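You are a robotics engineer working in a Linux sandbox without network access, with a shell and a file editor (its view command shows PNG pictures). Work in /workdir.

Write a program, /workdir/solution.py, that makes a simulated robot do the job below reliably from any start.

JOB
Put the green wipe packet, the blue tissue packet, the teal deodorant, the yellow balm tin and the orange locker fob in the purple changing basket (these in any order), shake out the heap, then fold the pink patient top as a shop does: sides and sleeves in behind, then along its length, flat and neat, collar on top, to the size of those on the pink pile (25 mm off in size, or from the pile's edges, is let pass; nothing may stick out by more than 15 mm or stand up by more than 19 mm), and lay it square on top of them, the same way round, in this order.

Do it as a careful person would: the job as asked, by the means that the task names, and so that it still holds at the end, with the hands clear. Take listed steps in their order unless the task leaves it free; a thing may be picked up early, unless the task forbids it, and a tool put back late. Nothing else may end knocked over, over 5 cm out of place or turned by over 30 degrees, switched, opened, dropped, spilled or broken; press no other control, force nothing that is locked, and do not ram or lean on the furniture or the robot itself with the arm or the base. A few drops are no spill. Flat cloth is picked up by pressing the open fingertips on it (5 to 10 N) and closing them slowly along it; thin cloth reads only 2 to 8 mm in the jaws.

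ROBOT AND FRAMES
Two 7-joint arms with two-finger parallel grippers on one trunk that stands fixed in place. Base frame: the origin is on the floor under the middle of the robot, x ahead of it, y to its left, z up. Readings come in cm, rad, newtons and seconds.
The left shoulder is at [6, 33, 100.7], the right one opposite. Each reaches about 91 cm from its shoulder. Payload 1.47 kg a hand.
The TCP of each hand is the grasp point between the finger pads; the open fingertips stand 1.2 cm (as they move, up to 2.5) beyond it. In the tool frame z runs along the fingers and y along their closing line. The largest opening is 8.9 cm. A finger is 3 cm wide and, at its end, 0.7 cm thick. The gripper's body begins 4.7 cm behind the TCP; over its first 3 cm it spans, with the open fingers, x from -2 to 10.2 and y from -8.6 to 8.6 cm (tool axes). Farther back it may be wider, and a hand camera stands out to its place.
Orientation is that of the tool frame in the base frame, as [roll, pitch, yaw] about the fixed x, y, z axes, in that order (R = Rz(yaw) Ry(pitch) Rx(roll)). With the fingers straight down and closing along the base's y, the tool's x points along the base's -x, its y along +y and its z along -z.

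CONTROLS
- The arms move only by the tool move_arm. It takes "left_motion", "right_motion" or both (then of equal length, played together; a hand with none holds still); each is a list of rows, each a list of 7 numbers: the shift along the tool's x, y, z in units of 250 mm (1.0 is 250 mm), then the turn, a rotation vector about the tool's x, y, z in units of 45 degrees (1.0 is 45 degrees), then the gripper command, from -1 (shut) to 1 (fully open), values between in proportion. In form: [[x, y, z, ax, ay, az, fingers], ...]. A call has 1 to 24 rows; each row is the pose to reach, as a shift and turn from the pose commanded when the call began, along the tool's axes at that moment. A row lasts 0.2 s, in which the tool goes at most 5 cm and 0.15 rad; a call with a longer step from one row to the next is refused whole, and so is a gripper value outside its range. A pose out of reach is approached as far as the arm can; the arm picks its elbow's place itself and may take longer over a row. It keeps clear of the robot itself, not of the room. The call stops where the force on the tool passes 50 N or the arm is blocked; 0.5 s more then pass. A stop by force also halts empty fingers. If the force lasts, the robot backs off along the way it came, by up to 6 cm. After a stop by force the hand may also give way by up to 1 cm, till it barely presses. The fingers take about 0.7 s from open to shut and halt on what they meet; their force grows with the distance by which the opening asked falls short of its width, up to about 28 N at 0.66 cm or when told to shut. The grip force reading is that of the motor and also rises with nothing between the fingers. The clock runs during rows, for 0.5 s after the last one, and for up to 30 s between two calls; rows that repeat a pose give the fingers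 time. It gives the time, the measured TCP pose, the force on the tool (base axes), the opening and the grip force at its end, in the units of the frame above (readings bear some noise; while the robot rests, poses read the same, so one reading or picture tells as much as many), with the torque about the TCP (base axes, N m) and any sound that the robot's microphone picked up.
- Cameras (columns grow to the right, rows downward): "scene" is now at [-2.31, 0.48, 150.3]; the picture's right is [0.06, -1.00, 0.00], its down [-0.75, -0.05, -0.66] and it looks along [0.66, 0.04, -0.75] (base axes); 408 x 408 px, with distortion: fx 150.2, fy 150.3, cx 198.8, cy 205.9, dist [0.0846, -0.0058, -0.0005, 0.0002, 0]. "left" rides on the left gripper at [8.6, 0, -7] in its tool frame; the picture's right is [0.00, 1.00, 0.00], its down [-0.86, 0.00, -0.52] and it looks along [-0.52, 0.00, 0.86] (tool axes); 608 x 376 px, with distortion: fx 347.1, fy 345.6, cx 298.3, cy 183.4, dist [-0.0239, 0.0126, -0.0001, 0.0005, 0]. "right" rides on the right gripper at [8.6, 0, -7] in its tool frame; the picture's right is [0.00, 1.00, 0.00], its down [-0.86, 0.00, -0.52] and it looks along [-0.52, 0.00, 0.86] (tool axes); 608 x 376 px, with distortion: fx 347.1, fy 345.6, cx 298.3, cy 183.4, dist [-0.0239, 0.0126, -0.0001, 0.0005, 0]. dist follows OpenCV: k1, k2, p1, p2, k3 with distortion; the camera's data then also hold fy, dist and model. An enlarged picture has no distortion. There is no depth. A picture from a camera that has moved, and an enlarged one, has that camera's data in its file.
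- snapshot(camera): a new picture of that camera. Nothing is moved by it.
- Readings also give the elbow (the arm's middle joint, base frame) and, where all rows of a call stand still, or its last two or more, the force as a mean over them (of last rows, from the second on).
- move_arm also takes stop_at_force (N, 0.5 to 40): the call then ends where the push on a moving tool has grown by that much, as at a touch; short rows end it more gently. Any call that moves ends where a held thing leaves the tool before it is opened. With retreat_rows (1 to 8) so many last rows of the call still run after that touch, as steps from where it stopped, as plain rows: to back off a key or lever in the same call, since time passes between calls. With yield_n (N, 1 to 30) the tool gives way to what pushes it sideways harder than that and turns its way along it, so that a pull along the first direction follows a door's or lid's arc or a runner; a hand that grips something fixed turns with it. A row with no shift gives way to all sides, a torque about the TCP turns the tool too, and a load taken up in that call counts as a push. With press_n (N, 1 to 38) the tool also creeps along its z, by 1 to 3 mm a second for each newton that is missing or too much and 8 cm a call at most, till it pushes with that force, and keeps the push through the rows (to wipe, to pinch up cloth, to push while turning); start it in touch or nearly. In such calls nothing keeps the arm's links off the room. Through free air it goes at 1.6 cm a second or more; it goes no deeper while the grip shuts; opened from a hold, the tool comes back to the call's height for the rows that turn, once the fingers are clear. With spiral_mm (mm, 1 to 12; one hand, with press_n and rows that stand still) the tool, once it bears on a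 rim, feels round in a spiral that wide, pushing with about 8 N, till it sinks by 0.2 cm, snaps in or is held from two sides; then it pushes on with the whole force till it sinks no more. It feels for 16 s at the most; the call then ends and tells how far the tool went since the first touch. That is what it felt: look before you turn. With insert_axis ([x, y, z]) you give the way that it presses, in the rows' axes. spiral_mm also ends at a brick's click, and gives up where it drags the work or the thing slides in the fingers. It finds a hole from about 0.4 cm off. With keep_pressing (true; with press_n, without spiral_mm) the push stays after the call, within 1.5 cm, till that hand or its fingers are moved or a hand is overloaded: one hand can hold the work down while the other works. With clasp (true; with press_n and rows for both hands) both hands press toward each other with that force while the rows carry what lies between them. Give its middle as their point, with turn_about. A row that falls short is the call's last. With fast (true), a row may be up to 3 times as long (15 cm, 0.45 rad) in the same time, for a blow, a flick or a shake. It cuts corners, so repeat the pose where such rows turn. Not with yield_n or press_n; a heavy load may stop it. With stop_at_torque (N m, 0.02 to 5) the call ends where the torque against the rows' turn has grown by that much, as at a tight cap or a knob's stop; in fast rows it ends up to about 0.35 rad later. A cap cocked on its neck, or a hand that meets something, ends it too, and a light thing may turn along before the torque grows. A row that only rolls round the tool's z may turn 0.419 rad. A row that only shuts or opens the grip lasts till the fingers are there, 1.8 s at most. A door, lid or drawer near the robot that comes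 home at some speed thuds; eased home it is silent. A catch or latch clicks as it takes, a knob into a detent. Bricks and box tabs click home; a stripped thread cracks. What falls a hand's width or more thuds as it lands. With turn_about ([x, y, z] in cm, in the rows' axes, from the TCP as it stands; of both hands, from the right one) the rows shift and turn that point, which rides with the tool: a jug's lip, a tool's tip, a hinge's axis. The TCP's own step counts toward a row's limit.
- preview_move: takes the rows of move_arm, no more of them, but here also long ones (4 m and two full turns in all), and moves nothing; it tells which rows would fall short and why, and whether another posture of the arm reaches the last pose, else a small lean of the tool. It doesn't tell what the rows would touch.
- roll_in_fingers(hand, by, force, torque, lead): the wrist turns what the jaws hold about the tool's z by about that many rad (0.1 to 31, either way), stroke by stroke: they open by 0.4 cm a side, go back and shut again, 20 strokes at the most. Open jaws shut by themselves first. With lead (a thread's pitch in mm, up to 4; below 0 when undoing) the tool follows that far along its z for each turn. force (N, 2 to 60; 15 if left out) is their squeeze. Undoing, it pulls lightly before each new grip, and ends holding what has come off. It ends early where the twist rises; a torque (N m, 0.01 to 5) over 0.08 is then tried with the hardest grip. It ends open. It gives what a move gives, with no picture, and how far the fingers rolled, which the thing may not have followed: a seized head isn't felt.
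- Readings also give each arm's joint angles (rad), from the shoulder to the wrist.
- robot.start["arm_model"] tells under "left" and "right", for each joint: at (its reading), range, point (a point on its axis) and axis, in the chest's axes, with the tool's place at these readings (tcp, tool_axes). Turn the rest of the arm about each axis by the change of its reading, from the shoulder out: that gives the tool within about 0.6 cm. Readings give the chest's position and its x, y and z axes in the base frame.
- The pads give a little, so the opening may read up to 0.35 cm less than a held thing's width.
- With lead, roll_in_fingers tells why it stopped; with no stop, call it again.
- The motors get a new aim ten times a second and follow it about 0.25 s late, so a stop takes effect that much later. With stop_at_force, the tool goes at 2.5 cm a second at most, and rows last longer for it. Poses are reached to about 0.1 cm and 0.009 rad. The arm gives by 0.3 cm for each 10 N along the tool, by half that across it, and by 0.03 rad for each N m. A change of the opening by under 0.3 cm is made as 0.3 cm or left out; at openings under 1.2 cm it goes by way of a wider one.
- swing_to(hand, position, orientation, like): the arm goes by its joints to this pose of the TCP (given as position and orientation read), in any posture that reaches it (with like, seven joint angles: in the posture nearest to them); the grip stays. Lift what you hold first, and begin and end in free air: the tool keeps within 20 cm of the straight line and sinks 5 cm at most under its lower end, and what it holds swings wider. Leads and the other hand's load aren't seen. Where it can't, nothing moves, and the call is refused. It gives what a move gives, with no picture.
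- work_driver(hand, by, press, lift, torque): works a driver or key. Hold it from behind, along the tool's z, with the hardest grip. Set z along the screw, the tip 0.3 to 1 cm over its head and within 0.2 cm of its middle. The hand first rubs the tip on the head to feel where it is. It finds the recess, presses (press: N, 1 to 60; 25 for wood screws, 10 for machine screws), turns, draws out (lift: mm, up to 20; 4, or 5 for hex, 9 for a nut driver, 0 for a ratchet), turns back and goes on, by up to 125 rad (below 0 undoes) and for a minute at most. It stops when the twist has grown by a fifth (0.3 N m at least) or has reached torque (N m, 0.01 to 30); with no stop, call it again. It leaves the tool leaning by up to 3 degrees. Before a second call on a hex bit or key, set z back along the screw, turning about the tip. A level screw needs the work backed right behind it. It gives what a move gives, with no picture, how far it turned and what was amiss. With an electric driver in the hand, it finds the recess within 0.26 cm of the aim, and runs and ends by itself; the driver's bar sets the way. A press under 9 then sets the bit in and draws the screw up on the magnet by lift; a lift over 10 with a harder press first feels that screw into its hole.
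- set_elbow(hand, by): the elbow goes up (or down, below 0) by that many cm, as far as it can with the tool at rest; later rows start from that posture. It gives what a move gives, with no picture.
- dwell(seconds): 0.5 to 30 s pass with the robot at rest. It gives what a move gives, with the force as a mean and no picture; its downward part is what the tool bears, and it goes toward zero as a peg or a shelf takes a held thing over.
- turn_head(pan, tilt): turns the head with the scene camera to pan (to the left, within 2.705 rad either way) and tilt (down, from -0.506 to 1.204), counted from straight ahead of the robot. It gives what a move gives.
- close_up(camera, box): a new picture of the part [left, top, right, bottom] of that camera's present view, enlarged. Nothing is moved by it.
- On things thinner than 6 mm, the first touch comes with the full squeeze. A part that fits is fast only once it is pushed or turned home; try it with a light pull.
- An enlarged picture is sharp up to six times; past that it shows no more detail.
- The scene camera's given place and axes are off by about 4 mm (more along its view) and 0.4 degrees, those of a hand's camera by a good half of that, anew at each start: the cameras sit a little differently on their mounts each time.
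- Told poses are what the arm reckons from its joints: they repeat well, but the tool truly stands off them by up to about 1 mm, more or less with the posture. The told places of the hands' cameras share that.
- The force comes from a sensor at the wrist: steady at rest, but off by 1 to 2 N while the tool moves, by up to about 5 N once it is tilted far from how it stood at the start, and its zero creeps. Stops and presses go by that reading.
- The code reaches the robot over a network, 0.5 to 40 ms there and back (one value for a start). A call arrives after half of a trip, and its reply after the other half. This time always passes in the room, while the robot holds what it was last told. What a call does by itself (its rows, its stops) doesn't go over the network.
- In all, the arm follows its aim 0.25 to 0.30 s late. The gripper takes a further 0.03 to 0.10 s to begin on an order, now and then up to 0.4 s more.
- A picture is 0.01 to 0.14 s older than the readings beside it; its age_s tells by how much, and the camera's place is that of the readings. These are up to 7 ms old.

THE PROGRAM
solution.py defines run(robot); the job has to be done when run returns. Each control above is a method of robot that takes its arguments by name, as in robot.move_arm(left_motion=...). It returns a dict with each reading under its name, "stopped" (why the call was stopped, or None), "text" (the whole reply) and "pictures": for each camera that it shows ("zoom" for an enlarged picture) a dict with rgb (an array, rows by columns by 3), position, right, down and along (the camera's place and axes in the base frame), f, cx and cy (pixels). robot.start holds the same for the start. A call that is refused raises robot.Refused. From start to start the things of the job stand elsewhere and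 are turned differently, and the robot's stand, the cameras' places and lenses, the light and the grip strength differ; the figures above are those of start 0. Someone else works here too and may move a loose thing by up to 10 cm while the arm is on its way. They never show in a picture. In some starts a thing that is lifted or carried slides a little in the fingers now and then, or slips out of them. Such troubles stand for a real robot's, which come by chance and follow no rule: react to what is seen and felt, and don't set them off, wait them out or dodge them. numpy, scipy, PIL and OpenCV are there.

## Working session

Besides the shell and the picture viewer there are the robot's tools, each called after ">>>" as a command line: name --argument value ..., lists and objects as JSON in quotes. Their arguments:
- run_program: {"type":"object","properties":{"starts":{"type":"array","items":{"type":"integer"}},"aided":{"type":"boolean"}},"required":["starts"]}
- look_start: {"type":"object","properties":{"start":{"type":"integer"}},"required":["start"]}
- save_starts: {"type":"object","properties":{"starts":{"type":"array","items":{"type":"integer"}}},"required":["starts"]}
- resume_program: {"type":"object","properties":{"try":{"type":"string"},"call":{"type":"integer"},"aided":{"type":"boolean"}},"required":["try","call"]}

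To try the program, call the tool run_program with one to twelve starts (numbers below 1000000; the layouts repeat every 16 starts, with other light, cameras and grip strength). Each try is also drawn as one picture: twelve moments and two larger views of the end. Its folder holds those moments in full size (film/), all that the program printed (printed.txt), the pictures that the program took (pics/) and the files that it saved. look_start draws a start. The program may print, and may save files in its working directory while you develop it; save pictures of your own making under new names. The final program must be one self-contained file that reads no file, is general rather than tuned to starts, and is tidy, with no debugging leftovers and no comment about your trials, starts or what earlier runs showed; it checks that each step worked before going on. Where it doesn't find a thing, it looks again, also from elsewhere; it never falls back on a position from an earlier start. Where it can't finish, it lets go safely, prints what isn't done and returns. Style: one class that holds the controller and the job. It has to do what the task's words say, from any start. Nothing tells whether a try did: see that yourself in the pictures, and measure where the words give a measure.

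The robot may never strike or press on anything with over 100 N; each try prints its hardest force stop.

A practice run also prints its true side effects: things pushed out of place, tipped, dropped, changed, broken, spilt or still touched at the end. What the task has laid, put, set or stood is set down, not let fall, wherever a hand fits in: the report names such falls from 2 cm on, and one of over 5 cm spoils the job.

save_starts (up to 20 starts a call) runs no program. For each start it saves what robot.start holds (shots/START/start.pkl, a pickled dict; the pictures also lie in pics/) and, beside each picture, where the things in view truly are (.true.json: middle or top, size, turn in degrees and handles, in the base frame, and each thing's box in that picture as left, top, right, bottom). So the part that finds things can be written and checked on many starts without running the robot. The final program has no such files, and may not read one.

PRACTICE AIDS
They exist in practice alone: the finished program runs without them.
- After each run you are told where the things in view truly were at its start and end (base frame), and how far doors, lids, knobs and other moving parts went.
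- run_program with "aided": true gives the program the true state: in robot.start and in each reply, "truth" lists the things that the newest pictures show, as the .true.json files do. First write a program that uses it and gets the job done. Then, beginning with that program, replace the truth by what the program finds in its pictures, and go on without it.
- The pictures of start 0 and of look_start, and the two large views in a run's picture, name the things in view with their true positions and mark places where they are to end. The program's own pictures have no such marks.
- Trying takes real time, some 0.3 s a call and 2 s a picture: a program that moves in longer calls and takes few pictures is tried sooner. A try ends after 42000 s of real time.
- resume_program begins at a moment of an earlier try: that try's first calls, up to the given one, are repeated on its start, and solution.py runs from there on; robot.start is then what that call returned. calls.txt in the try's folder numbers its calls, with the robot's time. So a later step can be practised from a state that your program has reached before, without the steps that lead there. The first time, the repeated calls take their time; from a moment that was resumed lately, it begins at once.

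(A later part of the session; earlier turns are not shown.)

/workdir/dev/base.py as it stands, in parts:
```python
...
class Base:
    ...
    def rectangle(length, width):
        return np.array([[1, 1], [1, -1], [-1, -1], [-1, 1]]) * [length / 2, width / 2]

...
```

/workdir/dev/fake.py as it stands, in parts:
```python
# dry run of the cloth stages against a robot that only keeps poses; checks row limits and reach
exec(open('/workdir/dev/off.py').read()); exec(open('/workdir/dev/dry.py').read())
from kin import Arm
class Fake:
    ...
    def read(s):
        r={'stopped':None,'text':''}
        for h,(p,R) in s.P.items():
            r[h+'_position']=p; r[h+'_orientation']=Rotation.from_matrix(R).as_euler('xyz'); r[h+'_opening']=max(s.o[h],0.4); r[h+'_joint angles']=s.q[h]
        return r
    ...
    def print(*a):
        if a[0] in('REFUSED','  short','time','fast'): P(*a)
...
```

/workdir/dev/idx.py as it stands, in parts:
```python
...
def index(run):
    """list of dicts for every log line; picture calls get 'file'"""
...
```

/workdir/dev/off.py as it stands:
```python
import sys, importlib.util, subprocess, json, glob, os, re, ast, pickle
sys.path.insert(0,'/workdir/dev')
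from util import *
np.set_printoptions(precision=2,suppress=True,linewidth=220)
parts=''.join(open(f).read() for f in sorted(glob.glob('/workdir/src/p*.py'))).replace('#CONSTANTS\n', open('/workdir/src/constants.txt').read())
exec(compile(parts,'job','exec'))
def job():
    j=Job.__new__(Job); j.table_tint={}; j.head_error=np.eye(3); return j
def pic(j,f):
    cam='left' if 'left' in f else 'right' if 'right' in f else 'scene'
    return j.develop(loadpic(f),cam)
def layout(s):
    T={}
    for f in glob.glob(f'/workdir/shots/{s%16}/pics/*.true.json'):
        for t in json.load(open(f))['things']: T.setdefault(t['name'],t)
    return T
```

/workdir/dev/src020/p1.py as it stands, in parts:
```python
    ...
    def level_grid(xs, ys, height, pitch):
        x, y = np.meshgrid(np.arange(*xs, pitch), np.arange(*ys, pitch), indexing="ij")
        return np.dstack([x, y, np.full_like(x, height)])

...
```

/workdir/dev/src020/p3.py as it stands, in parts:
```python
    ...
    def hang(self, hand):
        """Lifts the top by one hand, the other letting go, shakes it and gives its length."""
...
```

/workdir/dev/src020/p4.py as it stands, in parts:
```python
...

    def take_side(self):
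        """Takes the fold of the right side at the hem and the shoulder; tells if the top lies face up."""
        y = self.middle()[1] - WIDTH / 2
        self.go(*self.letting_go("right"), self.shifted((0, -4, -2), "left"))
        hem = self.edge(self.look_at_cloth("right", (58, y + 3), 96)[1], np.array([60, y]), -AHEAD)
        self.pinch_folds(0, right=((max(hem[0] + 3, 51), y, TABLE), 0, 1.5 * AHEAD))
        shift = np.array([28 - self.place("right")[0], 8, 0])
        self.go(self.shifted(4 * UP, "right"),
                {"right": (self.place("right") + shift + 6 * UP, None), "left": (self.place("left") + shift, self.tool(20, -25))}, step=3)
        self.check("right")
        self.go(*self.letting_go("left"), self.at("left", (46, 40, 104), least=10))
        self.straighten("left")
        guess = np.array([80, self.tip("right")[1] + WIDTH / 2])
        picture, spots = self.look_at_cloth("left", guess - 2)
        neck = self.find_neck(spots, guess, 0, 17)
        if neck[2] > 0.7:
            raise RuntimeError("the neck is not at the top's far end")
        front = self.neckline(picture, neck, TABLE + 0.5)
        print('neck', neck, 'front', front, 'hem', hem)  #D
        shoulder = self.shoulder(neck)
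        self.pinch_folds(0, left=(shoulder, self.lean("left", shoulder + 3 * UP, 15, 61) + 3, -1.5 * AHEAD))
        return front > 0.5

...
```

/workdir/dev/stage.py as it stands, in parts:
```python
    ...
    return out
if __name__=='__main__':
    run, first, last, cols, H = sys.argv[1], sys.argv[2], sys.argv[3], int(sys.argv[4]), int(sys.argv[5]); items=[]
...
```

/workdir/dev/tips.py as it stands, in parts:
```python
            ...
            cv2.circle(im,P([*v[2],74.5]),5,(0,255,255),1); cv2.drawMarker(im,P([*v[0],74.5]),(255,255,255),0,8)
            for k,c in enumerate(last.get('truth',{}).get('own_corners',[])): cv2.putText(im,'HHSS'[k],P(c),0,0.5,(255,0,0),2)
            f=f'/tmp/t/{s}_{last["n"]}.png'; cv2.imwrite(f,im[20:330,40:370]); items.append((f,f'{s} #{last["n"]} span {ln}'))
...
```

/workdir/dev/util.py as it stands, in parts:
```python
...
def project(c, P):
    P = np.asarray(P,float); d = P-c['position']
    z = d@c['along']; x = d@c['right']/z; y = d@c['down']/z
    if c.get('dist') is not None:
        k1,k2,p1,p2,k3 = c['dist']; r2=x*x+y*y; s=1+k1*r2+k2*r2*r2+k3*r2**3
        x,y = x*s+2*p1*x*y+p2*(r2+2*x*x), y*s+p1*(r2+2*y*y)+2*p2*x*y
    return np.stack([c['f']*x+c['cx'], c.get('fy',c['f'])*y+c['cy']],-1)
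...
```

View /tmp/m.png

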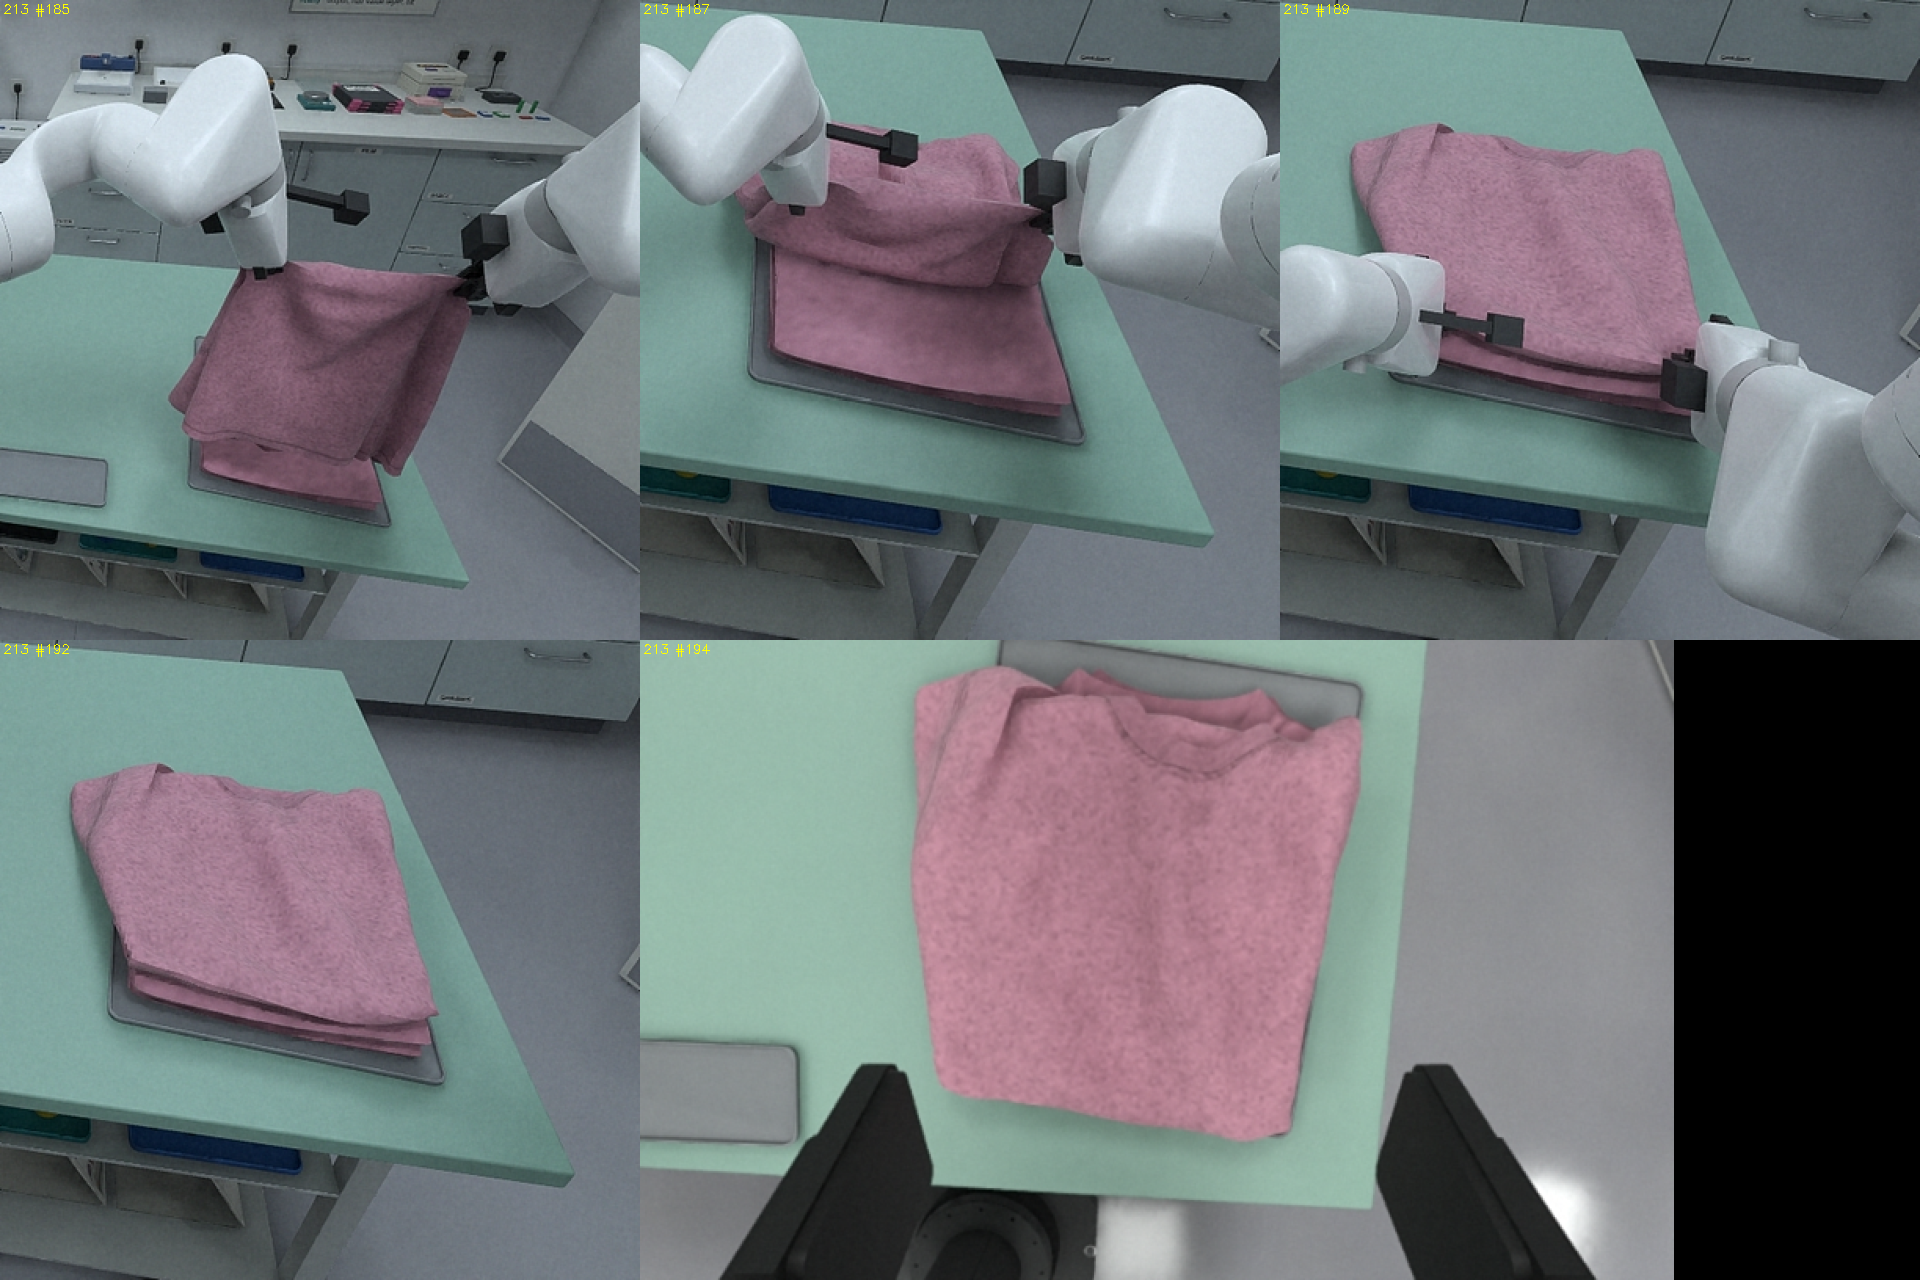

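```bash
cd /workdir && cat dev/util.py | head -40; cat > dev/necks.py <<'E'
exec(open('/workdir/dev/off.py').read())
from idx import *
import builtins
def state(idx):
    for d in idx:
        if 'STATE' in d['line']: return ast.literal_eval(d['line'].split('STATE ')[1])
def jobfor(run):
    idx=index(run); j=job(); S=state(idx); j.pile=(np.array(S['pile'][0]),S['pile'][1]); j.basket=(np.array(S['basket'][0]),S['basket'][1])
    j.head_error=Rotation.from_rotvec(S['head']).as_matrix(); seen=set()
    for d in idx:
        if 'file' in d:
            cam='left' if 'left' in d['file'] else 'right' if 'right' in d['file'] else 'scene'
            if cam not in seen: seen.add(cam); pic(j,d['file'])
            if len(seen)==3: break
    return j,idx
def rect(j,f,xs,ys,z=74.6,pitch=0.1):
    p=pic(j,f); g=j.level_grid(xs,ys,z,pitch); im=cv2.remap(cv2.imread(f),j.project(p,g).astype(np.float32),None,cv2.INTER_LINEAR)
    return np.ascontiguousarray(im[::-1,::-1]), lambda q:(int((ys[1]-q[1])/pitch),int((xs[1]-q[0])/pitch))
def cases(runs,stage,cam,nth=0):
    for run in runs:
        j,idx=jobfor(run)
        for i,d in enumerate(idx):
            if d['line'].startswith('== '+stage):
                got=[]; truth=None
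                for e in idx[i+1:]:
                    if e['line'].startswith('=='): break
                    truth=e.get('truth',truth)
                    if 'file' in e and cam in os.path.basename(e['file']): got.append((e,truth))
                if len(got)>nth: yield run,j,got[nth][0],got[nth][1]
if __name__=='__main__':
    ims=[]
    for run,j,d,T in cases(sorted(glob.glob('/workdir/runs/020_start*')),'take_side','left'):
        n=T['neck']; im,px=rect(j,d['file'],(n[0]-30,n[0]+10),(n[1]-30,n[1]+30),pitch=0.1)
        cv2.circle(im,px(n),3,(0,0,255),-1)
        for c in T['own_corners'][2:]: cv2.circle(im,px(c),3,(255,0,0),-1)
        h=T['own_corners']; cv2.putText(im,f"{run[-3:]} #{d['n']} {'front' if h[0][1]>h[1][1] else 'back'} {n}",(3,13),0,0.45,(0,255,255),1); ims.append(im)
    while len(ims)%3: ims.append(ims[0]*0)
    cv2.imwrite('/tmp/m.png',np.vstack([np.hstack(ims[i:i+3]) for i in range(0,len(ims),3)]))
E
python3 dev/necks.py
```

```text
import numpy as np, cv2, json, pickle, glob, os
from scipy.spatial.transform import Rotation as Rot
def loadpic(path):
    path = path[:-4] if path.endswith('.png') else path
    d = json.load(open(path+'.json')); d = {k:(np.array(v) if isinstance(v,list) else v) for k,v in d.items()}
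    d['rgb'] = cv2.imread(path+'.png')[:,:,::-1].copy(); return d
def project(c, P):
    P = np.asarray(P,float); d = P-c['position']
    z = d@c['along']; x = d@c['right']/z; y = d@c['down']/z
    if c.get('dist') is not None:
        k1,k2,p1,p2,k3 = c['dist']; r2=x*x+y*y; s=1+k1*r2+k2*r2*r2+k3*r2**3
        x,y = x*s+2*p1*x*y+p2*(r2+2*x*x), y*s+p1*(r2+2*y*y)+2*p2*x*y
    return np.stack([c['f']*x+c['cx'], c.get('fy',c['f'])*y+c['cy']],-1)
def ray(c, uv):
    uv=np.asarray(uv,float); x=(uv[...,0]-c['cx'])/c['f']; y=(uv[...,1]-c['cy'])/c.get('fy',c['f'])
    if c.get('dist') is not None:
        k1,k2,p1,p2,k3 = c['dist']; x0,y0=x,y
        for _ in range(15):
            r2=x*x+y*y; s=1+k1*r2+k2*r2*r2+k3*r2**3
            x,y=(x0-2*p1*x*y-p2*(r2+2*x*x))/s,(y0-p1*(r2+2*y*y)-2*p2*x*y)/s
    return c['along']+x[...,None]*c['right']+y[...,None]*c['down']
def onplane(c, uv, z):
    d=ray(c,uv); return c['position']+d*((z-c['position'][2])/d[...,2])[...,None]
def ortho(c, z=74.0, x=(35,130), y=(-65,85), s=6, grid=True):
    xs=x[1]-np.arange(int((x[1]-x[0])*s))/s; ys=y[1]-np.arange(int((y[1]-y[0])*s))/s
    X,Y=np.meshgrid(xs,ys,indexing='ij'); uv=project(c,np.stack([X,Y,X*0+z],-1)).astype(np.float32)
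    im=cv2.remap(np.ascontiguousarray(c['rgb'][:,:,::-1]),uv[...,0],uv[...,1],cv2.INTER_LINEAR)
    if grid:
        for gx in range(int(np.ceil(x[0]/10))*10,int(x[1]),10):
            for gy in range(int(np.ceil(y[0]/10))*10,int(y[1]),10):
                cv2.drawMarker(im,(int((y[1]-gy)*s),int((x[1]-gx)*s)),(0,255,255),cv2.MARKER_CROSS,5)
            cv2.putText(im,str(gx),(0,int((x[1]-gx)*s)+4),0,0.4,(0,255,255))
        for gy in range(int(np.ceil(y[0]/10))*10,int(y[1]),10): cv2.putText(im,str(gy),(int((y[1]-gy)*s)-8,12),0,0.4,(0,255,255))
    return im
```

View /tmp/m.png

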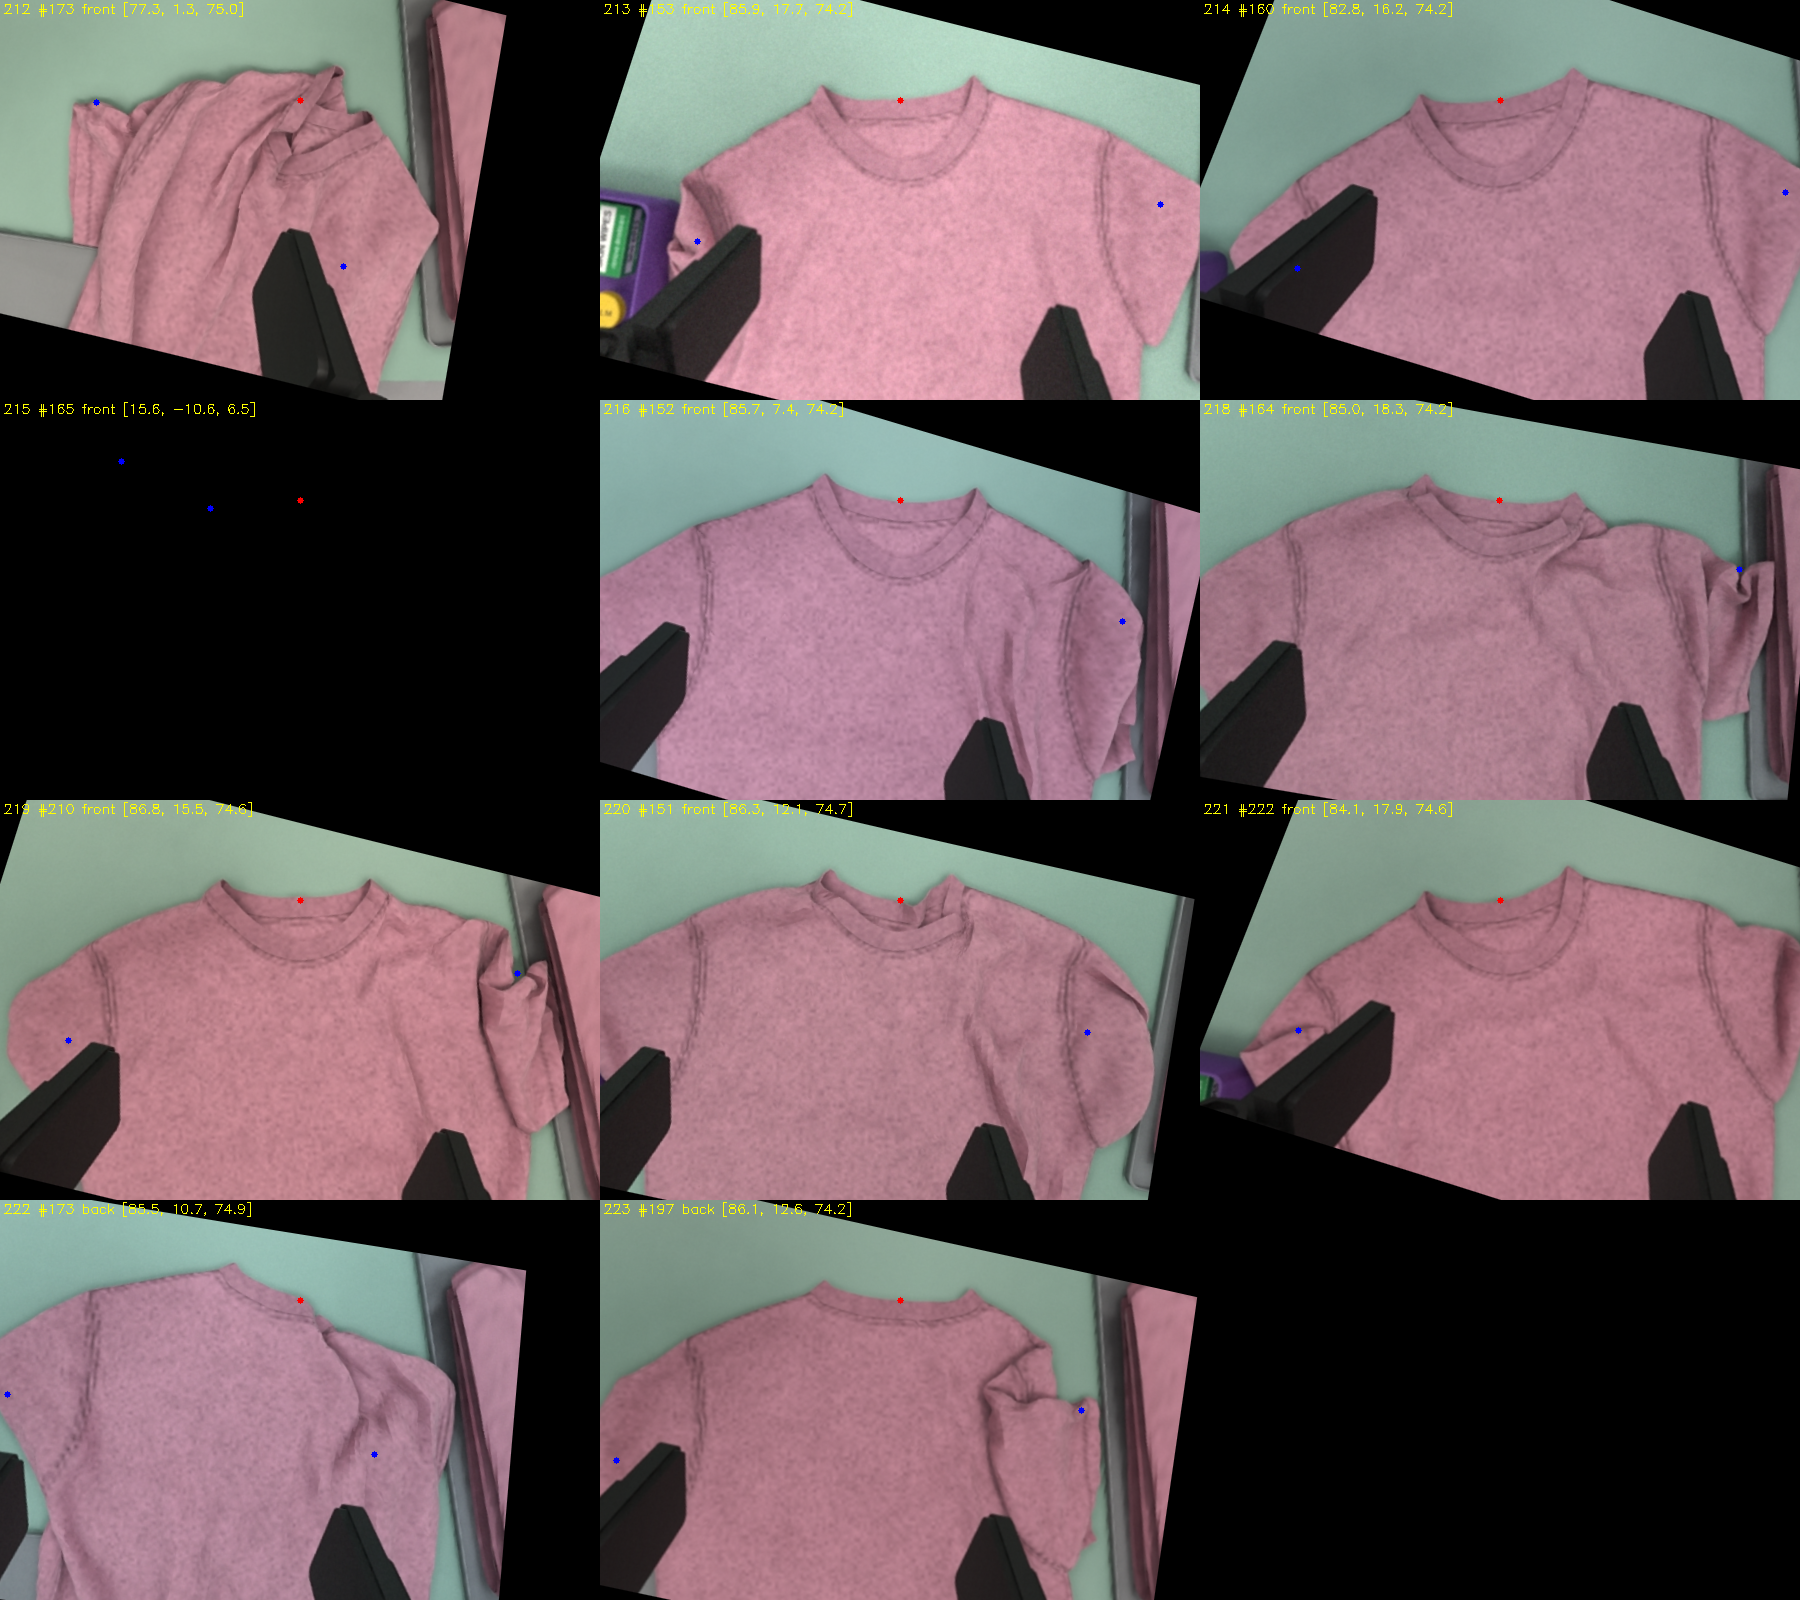

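```bash
cd /workdir && cat > dev/holds.py <<'E'
import sys; sys.path.insert(0,'/workdir/dev')
from idx import *
import cv2
def holds(run):
    idx=index(run); out=[]; L=R=T=F=None
    for d in idx:
        L=d.get('l',L); R=d.get('r',R); T=d.get('truth',T)
        if 'file' in d: F=d
        if d['line'].startswith('hold '):
            P=dict(zip(('H1','H2','S1','S2','N'),T['own_corners']+[T['neck']]))
            near=lambda p:' '.join('%s:%d'%(k,v) for v,k in sorted((np.linalg.norm(p-np.array(q)),k) for k,q in P.items())[:2])
            out.append((F,near(L),near(R),d['line']))
    return out
if __name__=='__main__':
    rows=[]; H=int(sys.argv[2])
    for s in sys.argv[3:]:
        ims=[]
        for F,l,r,line in holds(f'/workdir/runs/{sys.argv[1]}_start{s}')[:7]:
            im=cv2.resize(cv2.imread(F['file']),(H,H),interpolation=cv2.INTER_AREA); w=line.split()
            for k,t in enumerate((f"{s} #{F['n']} {w[1]} sp {w[2]} ev {w[3]}",l+' | '+r)): cv2.rectangle(im,(0,k*15),(H,k*15+15),(0,0,0),-1); cv2.putText(im,t,(3,12+k*15),0,0.42,(0,255,255),1)
            ims.append(im)
        rows.append(np.hstack(ims))
    W=max(r.shape[1] for r in rows); cv2.imwrite('/tmp/m.png',np.vstack([np.pad(r,((0,0),(0,W-r.shape[1]),(0,0))) for r in rows]))
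E
python3 dev/holds.py 020 290 212 215 217 220 222 223
```

```text
(no output)
```

View /tmp/m.png

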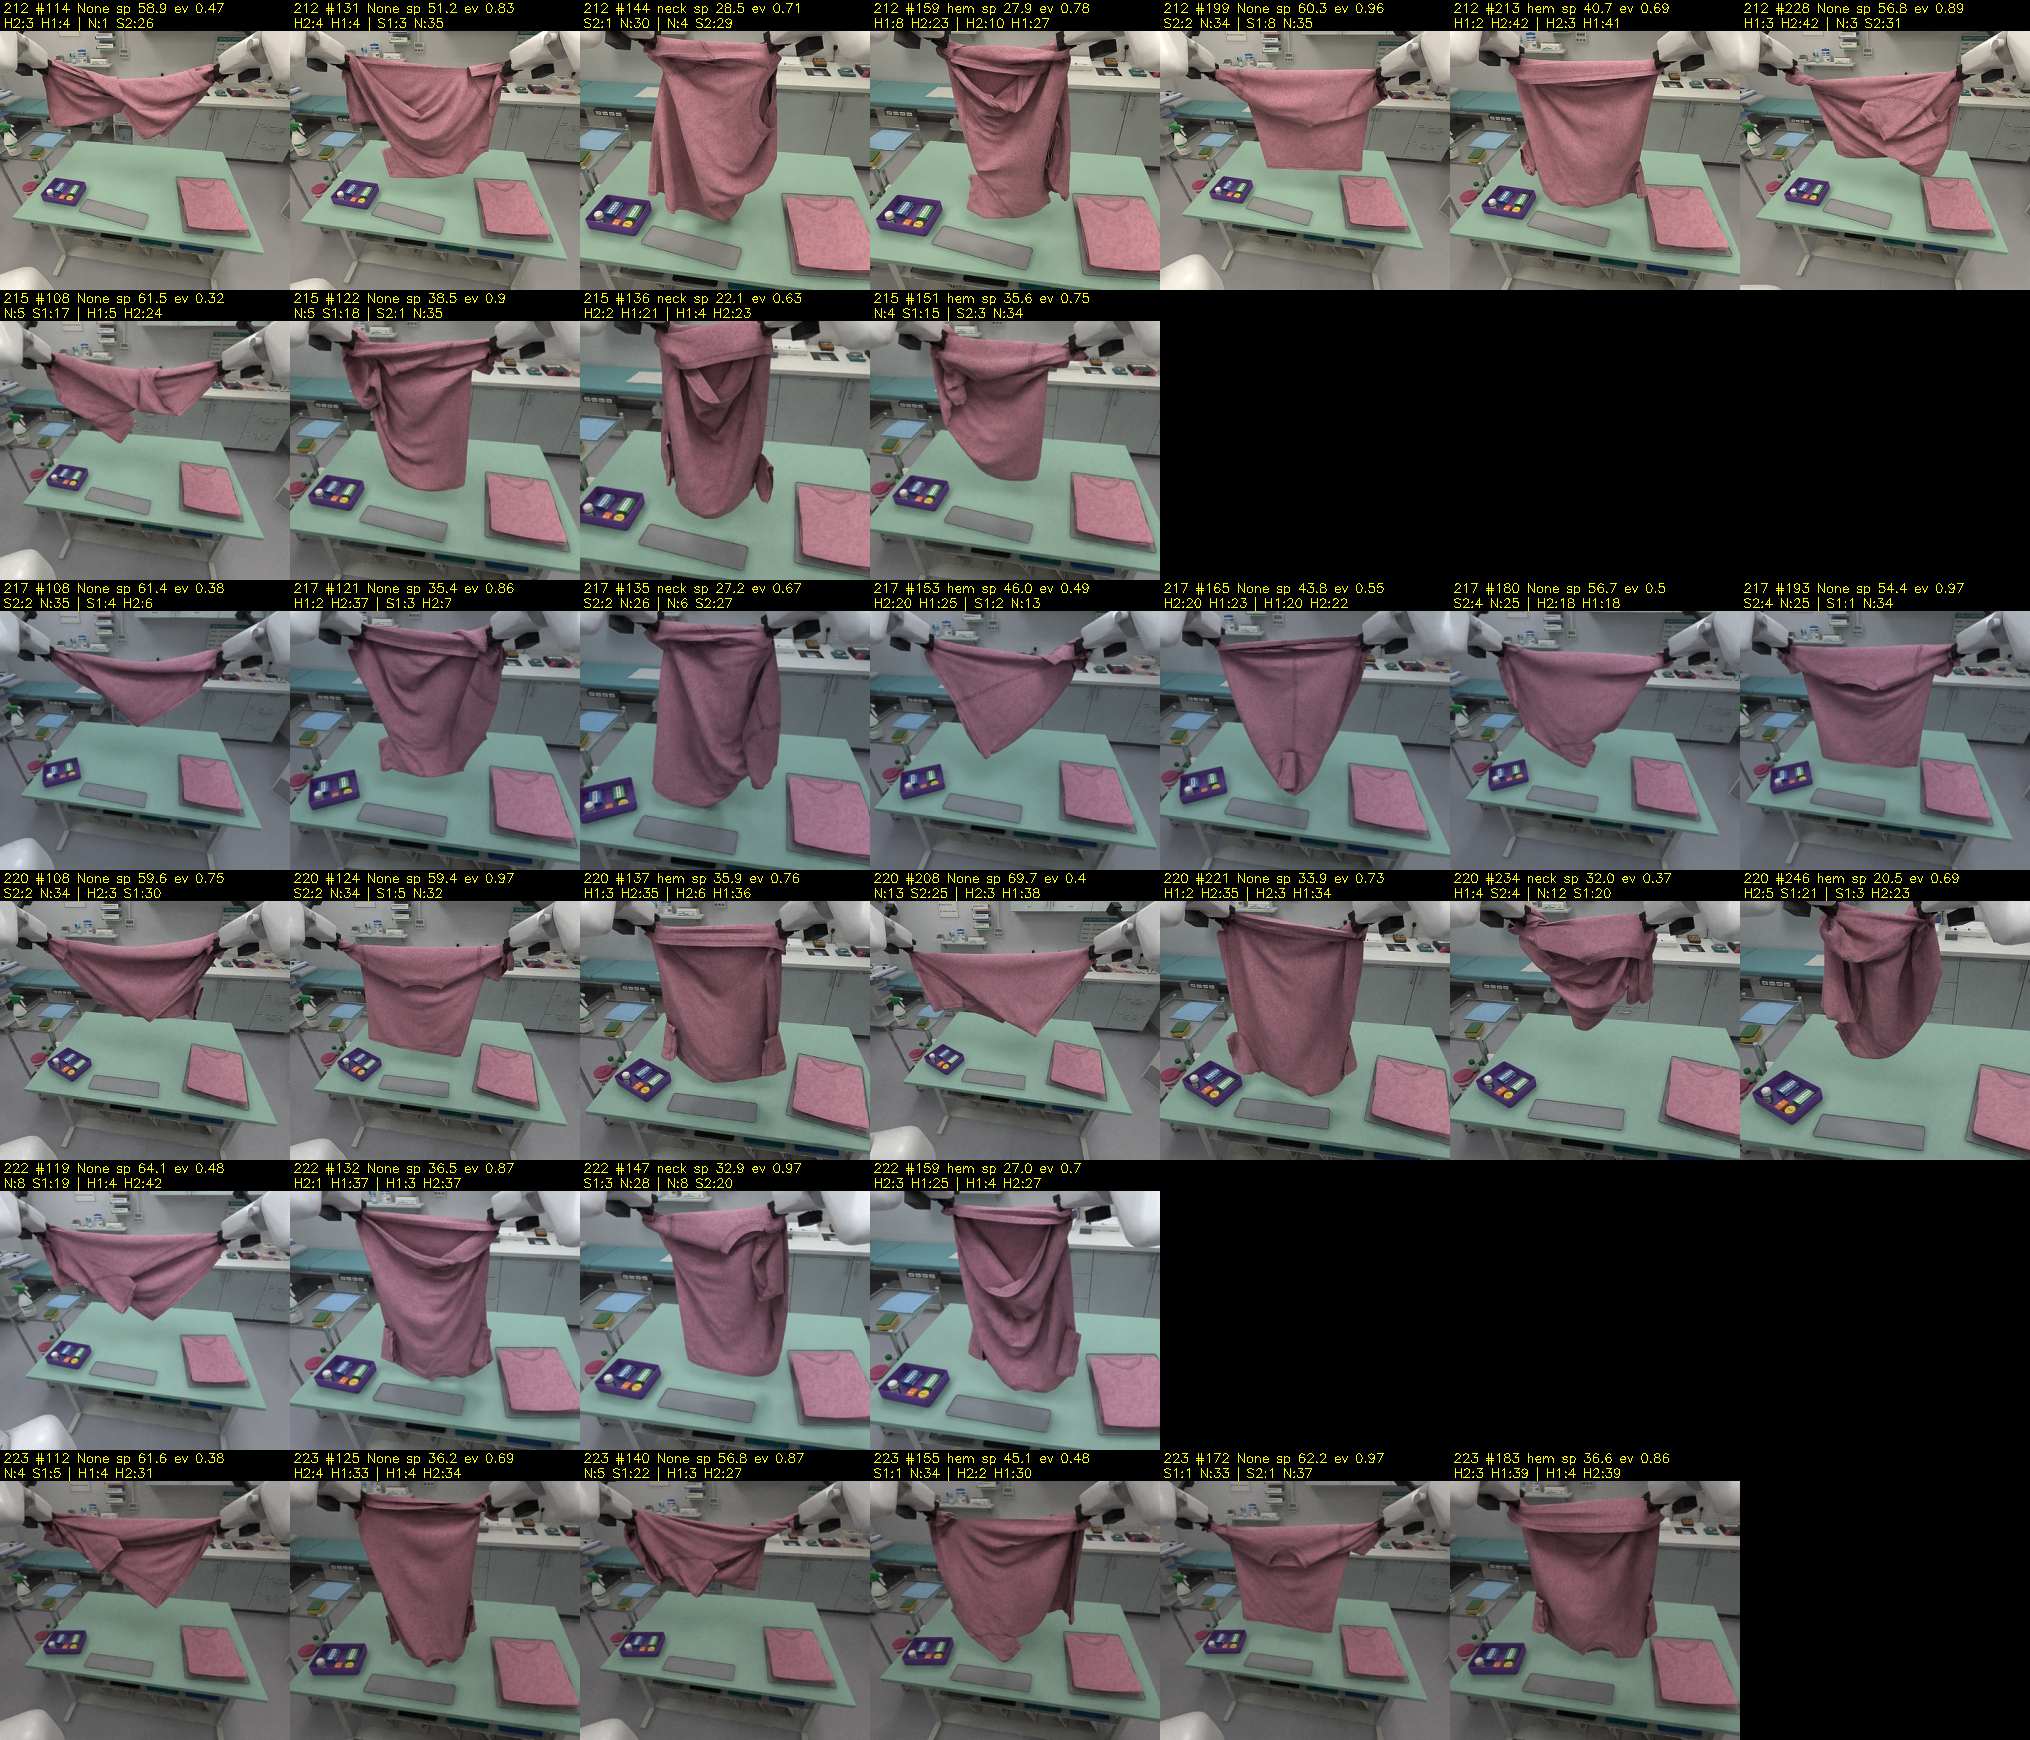

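```bash
cd /workdir && cat > dev/seq.py <<'E'
import sys; sys.path.insert(0,'/workdir/dev')
from idx import *
def seq(run):
    idx=index(run); pos={}; T=None; out=[]
    for d in idx:
        for h in 'lr':
            if h in d: pos[h]=d[h]
        T=d.get('truth',T); l=d['line']
        if T is None: continue
        P=dict(zip(('H1','H2','S1','S2','N'),T['own_corners']+[T['neck']]))
        near=lambda p:'%s:%d'%sorted((np.linalg.norm(p-np.array(q)),k) for k,q in P.items())[0][::-1]
        if l.startswith('outline') and "('left', 'right')" not in l:
            h='l' if 'left' in l else 'r'; D=max(map(int,l.split('[')[1].strip(']').split()))
            out.append(f"\n   hang#{n} {h} {near(pos[h])} len {D} drops "+' '.join('%s:%d'%(k,pos[h][2]-1.5-q[2]) for k,q in P.items()))
        if l.startswith('hold '): out.append(f"\n   HOLD#{n} {near(pos['l'])}|{near(pos['r'])} "+l[5:])
        if l.startswith('Starting'): out.append('\n   '+l)
        if l.startswith('== take_side'): out.append('\n   take_side')
        n=d.get('n',0) or n
    return ''.join(out)
for r in sorted(glob.glob(f'/workdir/runs/{sys.argv[1]}_start*')): print(r[-3:],seq(r))
E
python3 dev/seq.py 020
```

```text
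212 
   hang#93 l H2:26 len 54 drops H1:31 H2:24 S1:41 S2:46 N:45
   hang#103 r N:2 len 63 drops H1:59 H2:58 S1:26 S2:20 N:0
   HOLD#114 H2:3|N:1 None 58.9 0.47 99.0 24.5
   HOLD#131 H2:4|S1:3 None 51.2 0.83 43.0 46.5
   HOLD#144 S2:1|N:4 neck 28.5 0.71 41.0 57.5
   HOLD#159 H1:8|H2:10 hem 27.9 0.78 34.0 58.0
   take_side
   Starting over: the neck is not at the top's far end.
   hang#178 r H2:10 len 64 drops H1:35 H2:9 S1:28 S2:58 N:44
   hang#188 l S2:2 len 72 drops H1:47 H2:65 S1:63 S2:0 N:30
   HOLD#199 S2:2|S1:8 None 60.3 0.96 47.5 42.0
   HOLD#213 H1:2|H2:3 hem 40.7 0.69 48.5 58.5
   HOLD#228 H1:3|N:3 None 56.8 0.89 51.0 41.0
   HOLD#239 H2:2|S1:3 hem 40.8 0.53 44.0 56.5
213 
   hang#86 l S2:8 len 43 drops H1:16 H2:42 S1:40 S2:6 N:21
   hang#96 r S1:3 len 66 drops H1:67 H2:43 S1:0 S2:61 N:29
   HOLD#110 H1:3|S1:3 None 67.4 0.69 51.5 41.0
   HOLD#125 S2:5|S1:3 None 56.5 0.97 45.0 42.5
   HOLD#139 H1:5|H2:5 hem 37.0 0.93 46.0 53.0
   take_side
214 
   hang#90 l S2:9 len 41 drops H1:16 H2:39 S1:37 S2:6 N:19
   hang#100 r S1:2 len 64 drops H1:68 H2:45 S1:0 S2:59 N:26
   HOLD#114 H1:9|S1:2 None 65.1 0.64 61.0 34.0
   HOLD#132 S2:1|S1:2 None 62.3 0.96 47.5 43.5
   HOLD#146 H1:4|H2:7 hem 39.9 0.84 48.5 52.5
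   take_side
215 
   hang#86 l N:13 len 74 drops H1:67 H2:58 S1:21 S2:42 N:9
   hang#96 r H1:3 len 66 drops H1:0 H2:16 S1:58 S2:44 N:54
   HOLD#108 N:5|H1:5 None 61.5 0.32 59.5 32.0
   HOLD#122 N:5|S2:1 None 38.5 0.9 31.5 52.5
   HOLD#136 H2:2|H1:4 neck 22.1 0.63 32.5 58.5
   HOLD#151 N:4|S2:3 hem 35.6 0.75 33.5 46.5
   take_side
   Starting over: the top is not where it should be.
   Starting over: the top is not where it should be.
   Starting over: the top is not where it should be.
216 
   hang#86 l S2:6 len 42 drops H1:17 H2:41 S1:41 S2:2 N:21
   hang#96 r H2:2 len 70 drops H1:33 H2:0 S1:48 S2:65 N:59
   HOLD#108 S2:2|H2:2 None 66.8 0.62 49.5 45.0
   HOLD#125 S2:3|S1:3 None 61.2 0.98 45.5 47.0
   HOLD#138 H1:4|H2:5 hem 37.6 0.82 49.5 56.5
   take_side
217 
   hang#85 l S2:4 len 40 drops H1:15 H2:39 S1:39 S2:2 N:19
   hang#95 r S1:3 len 60 drops H1:36 H2:3 S1:-1 S2:60 N:33
   HOLD#108 S2:2|S1:4 None 61.4 0.38 62.0 27.5
   HOLD#121 H1:2|S1:3 None 35.4 0.86 38.0 50.0
   HOLD#135 S2:2|N:6 neck 27.2 0.67 41.0 61.5
   HOLD#153 H2:20|S1:2 hem 46.0 0.49 35.0 43.5
   HOLD#165 H2:20|H1:20 None 43.8 0.55 27.5 63.0
   HOLD#180 S2:4|H2:18 None 56.7 0.5 42.0 51.0
   HOLD#193 S2:4|S1:1 None 54.4 0.97 45.0 49.0
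   Starting over: the hem's corners were not found.
   hang#204 l H1:6 len 64 drops H1:4 H2:40 S1:66 S2:41 N:57
   hang#214 r N:0 len 70 drops H1:63 H2:44 S1:-2 S2:26 N:-1
   HOLD#227 H1:3|N:0 None 66.0 0.54 67.0 27.0
   HOLD#239 S2:2|N:0 None 33.5 1.0 41.0 52.5
218 
   hang#94 l S2:4 len 34 drops H1:12 H2:32 S1:32 S2:1 N:18
   hang#104 r H2:2 len 79 drops H1:37 H2:0 S1:48 S2:68 N:61
   HOLD#119 S2:2|H2:3 None 71.6 0.67 52.0 42.0
   HOLD#137 S2:2|S1:3 None 65.0 0.98 46.5 50.0
   HOLD#150 H1:4|H2:4 hem 40.8 0.74 50.0 60.0
   take_side
219 
   hang#86 l S2:9 len 45 drops H1:18 H2:43 S1:42 S2:6 N:21
   hang#96 r S1:3 len 70 drops H1:68 H2:44 S1:0 S2:60 N:27
   HOLD#110 H1:3|S1:3 None 69.2 0.69 50.5 41.5
   HOLD#126 S2:3|S1:3 None 59.1 0.98 46.0 44.0
   Starting over: the top is not in the fingers.
   hang#144 l H1:3 len 72 drops H1:1 H2:42 S1:70 S2:46 N:62
   hang#154 r S1:3 len 72 drops H1:68 H2:45 S1:1 S2:58 N:21
   HOLD#169 H1:2|S1:3 None 71.3 0.7 51.5 40.5
   HOLD#184 S2:2|S1:3 None 60.0 1.0 45.5 45.5
   HOLD#196 H1:3|H2:4 hem 40.1 0.89 48.0 58.5
   take_side
220 
   hang#86 l S2:6 len 42 drops H1:15 H2:40 S1:40 S2:4 N:20
   hang#96 r H2:3 len 61 drops H1:33 H2:-1 S1:25 S2:57 N:40
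   HOLD#108 S2:2|H2:3 None 59.6 0.75 56.0 30.0
   HOLD#124 S2:2|S1:5 None 59.4 0.97 47.0 49.0
   HOLD#137 H1:3|H2:6 hem 35.9 0.76 47.5 58.5
   take_side
   Starting over: the top could not be pinched.
   hang#185 l S1:13 len 54 drops H1:41 H2:48 S1:6 S2:20 N:23
   hang#195 r H2:2 len 76 drops H1:31 H2:0 S1:47 S2:64 N:58
   HOLD#208 N:13|H2:3 None 69.7 0.4 66.5 38.0
   HOLD#221 H1:2|H2:3 None 33.9 0.73 45.0 62.5
   HOLD#234 H1:4|N:12 neck 32.0 0.37 36.5 32.5
   HOLD#246 H2:5|S1:3 hem 20.5 0.69 30.5 41.5
   HOLD#258 H2:5|S2:5 None 44.5 0.77 45.0 31.5
221 
   hang#86 l S2:3 len 40 drops H1:14 H2:39 S1:39 S2:1 N:20
   hang#96 r H2:3 len 66 drops H1:33 H2:0 S1:30 S2:57 N:43
   HOLD#109 S2:2|H2:3 None 63.5 0.71 58.0 29.0
   HOLD#125 S2:2|S1:7 None 59.2 0.93 47.5 50.5
   HOLD#138 H1:4|H2:3 hem 39.7 0.85 45.5 61.0
   Starting over: the top does not lie flat.
   hang#155 l H1:4 len 70 drops H1:1 H2:41 S1:69 S2:44 N:60
   hang#165 r S1:2 len 68 drops H1:69 H2:45 S1:0 S2:61 N:28
   HOLD#180 H1:3|S1:2 None 71.7 0.68 51.5 39.5
   HOLD#195 S2:5|S1:2 None 55.9 0.98 44.5 44.5
   HOLD#208 H1:3|H2:3 hem 40.1 0.9 50.5 56.5
   take_side
222 
   Starting over: the top is not in the fingers.
   hang#98 l N:11 len 75 drops H1:68 H2:63 S1:25 S2:42 N:8
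   hang#108 r H1:3 len 72 drops H1:0 H2:36 S1:67 S2:46 N:59
   HOLD#119 N:8|H1:4 None 64.1 0.48 65.5 34.0
   HOLD#132 H2:1|H1:3 None 36.5 0.87 43.0 62.0
   HOLD#147 S1:3|N:8 neck 32.9 0.97 33.5 55.5
   HOLD#159 H2:3|H1:4 hem 27.0 0.7 35.5 61.0
   take_side
   Starting over: the top could not be pinched.
   hang#209 l S2:12 len 52 drops H1:41 H2:51 S1:46 S2:8 N:30
   Starting over: the top is not in the fingers.
223 
   hang#90 l N:11 len 70 drops H1:65 H2:58 S1:20 S2:41 N:7
   hang#100 r H1:3 len 67 drops H1:-1 H2:24 S1:61 S2:41 N:55
   HOLD#112 N:4|H1:4 None 61.6 0.38 56.0 32.5
   HOLD#125 H2:4|H1:4 None 36.2 0.69 32.0 61.0
   HOLD#140 N:5|H1:3 None 56.8 0.87 52.0 29.0
   HOLD#155 S1:1|H2:2 hem 45.1 0.48 35.5 63.5
   HOLD#172 S1:1|S2:1 None 62.2 0.97 46.0 48.0
   HOLD#183 H2:3|H1:4 hem 36.6 0.86 46.0 54.0
   take_side
   Starting over: the top could not be pinched.
   hang#238 l S2:8 len 55 drops H1:45 H2:41 S1:23 S2:2 N:26
   hang#248 r H1:7 len 66 drops H1:5 H2:21 S1:58 S2:46 N:54
```

```bash
cd /workdir && cat > dev/tipv.py <<'E'
exec(open('/workdir/dev/necks.py').read().split("if __name__")[0])
def show(run,after):
    j,idx=jobfor(run); i=[k for k,d in enumerate(idx) if d.get('n')==after][0]; hang=idx[i]; T=None
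    for k in range(i+1,len(idx)):
        d=idx[k]; T=d.get('truth',T)
        if 'file' in d: break
    im,px=rect(j,d['file'],(48,104),(-16,44),pitch=0.16); 
    for name,c in zip(('H1','H2','S1','S2','N'),T['own_corners']+[T['neck']]):
        if c[2]<80: cv2.circle(im,px(c),3,(255,0,0),-1); cv2.putText(im,name,px(c),0,0.45,(255,255,255),1)
    for e in idx[k:k+12]:
        if e['line'].startswith('pinch'):
            for h,(p,o) in ast.literal_eval(e['line'][6:]).items(): cv2.drawMarker(im,px(p),(0,255,255),cv2.MARKER_CROSS,10)
            break
    h=cv2.resize(cv2.imread(hang['file']),(im.shape[0],)*2,interpolation=cv2.INTER_AREA)[:,60:-60]
    im=np.hstack([h,im]); cv2.putText(im,f"{run[-3:]} #{after}",(3,13),0,0.5,(0,255,255),1); return im
ims=[show(f'/workdir/runs/{sys.argv[1]}_start'+a.split(':')[0],int(a.split(':')[1])) for a in sys.argv[2:]]
while len(ims)%3: ims.append(ims[0]*0)
cv2.imwrite('/tmp/m.png',np.vstack([np.hstack(ims[i:i+3]) for i in range(0,len(ims),3)]))
E
python3 dev/tipv.py 020 215:96 222:108 223:100 217:204 220:195 212:103 216:96 218:104 219:144 221:155 220:96 217:95
```

```text
(no output)
```

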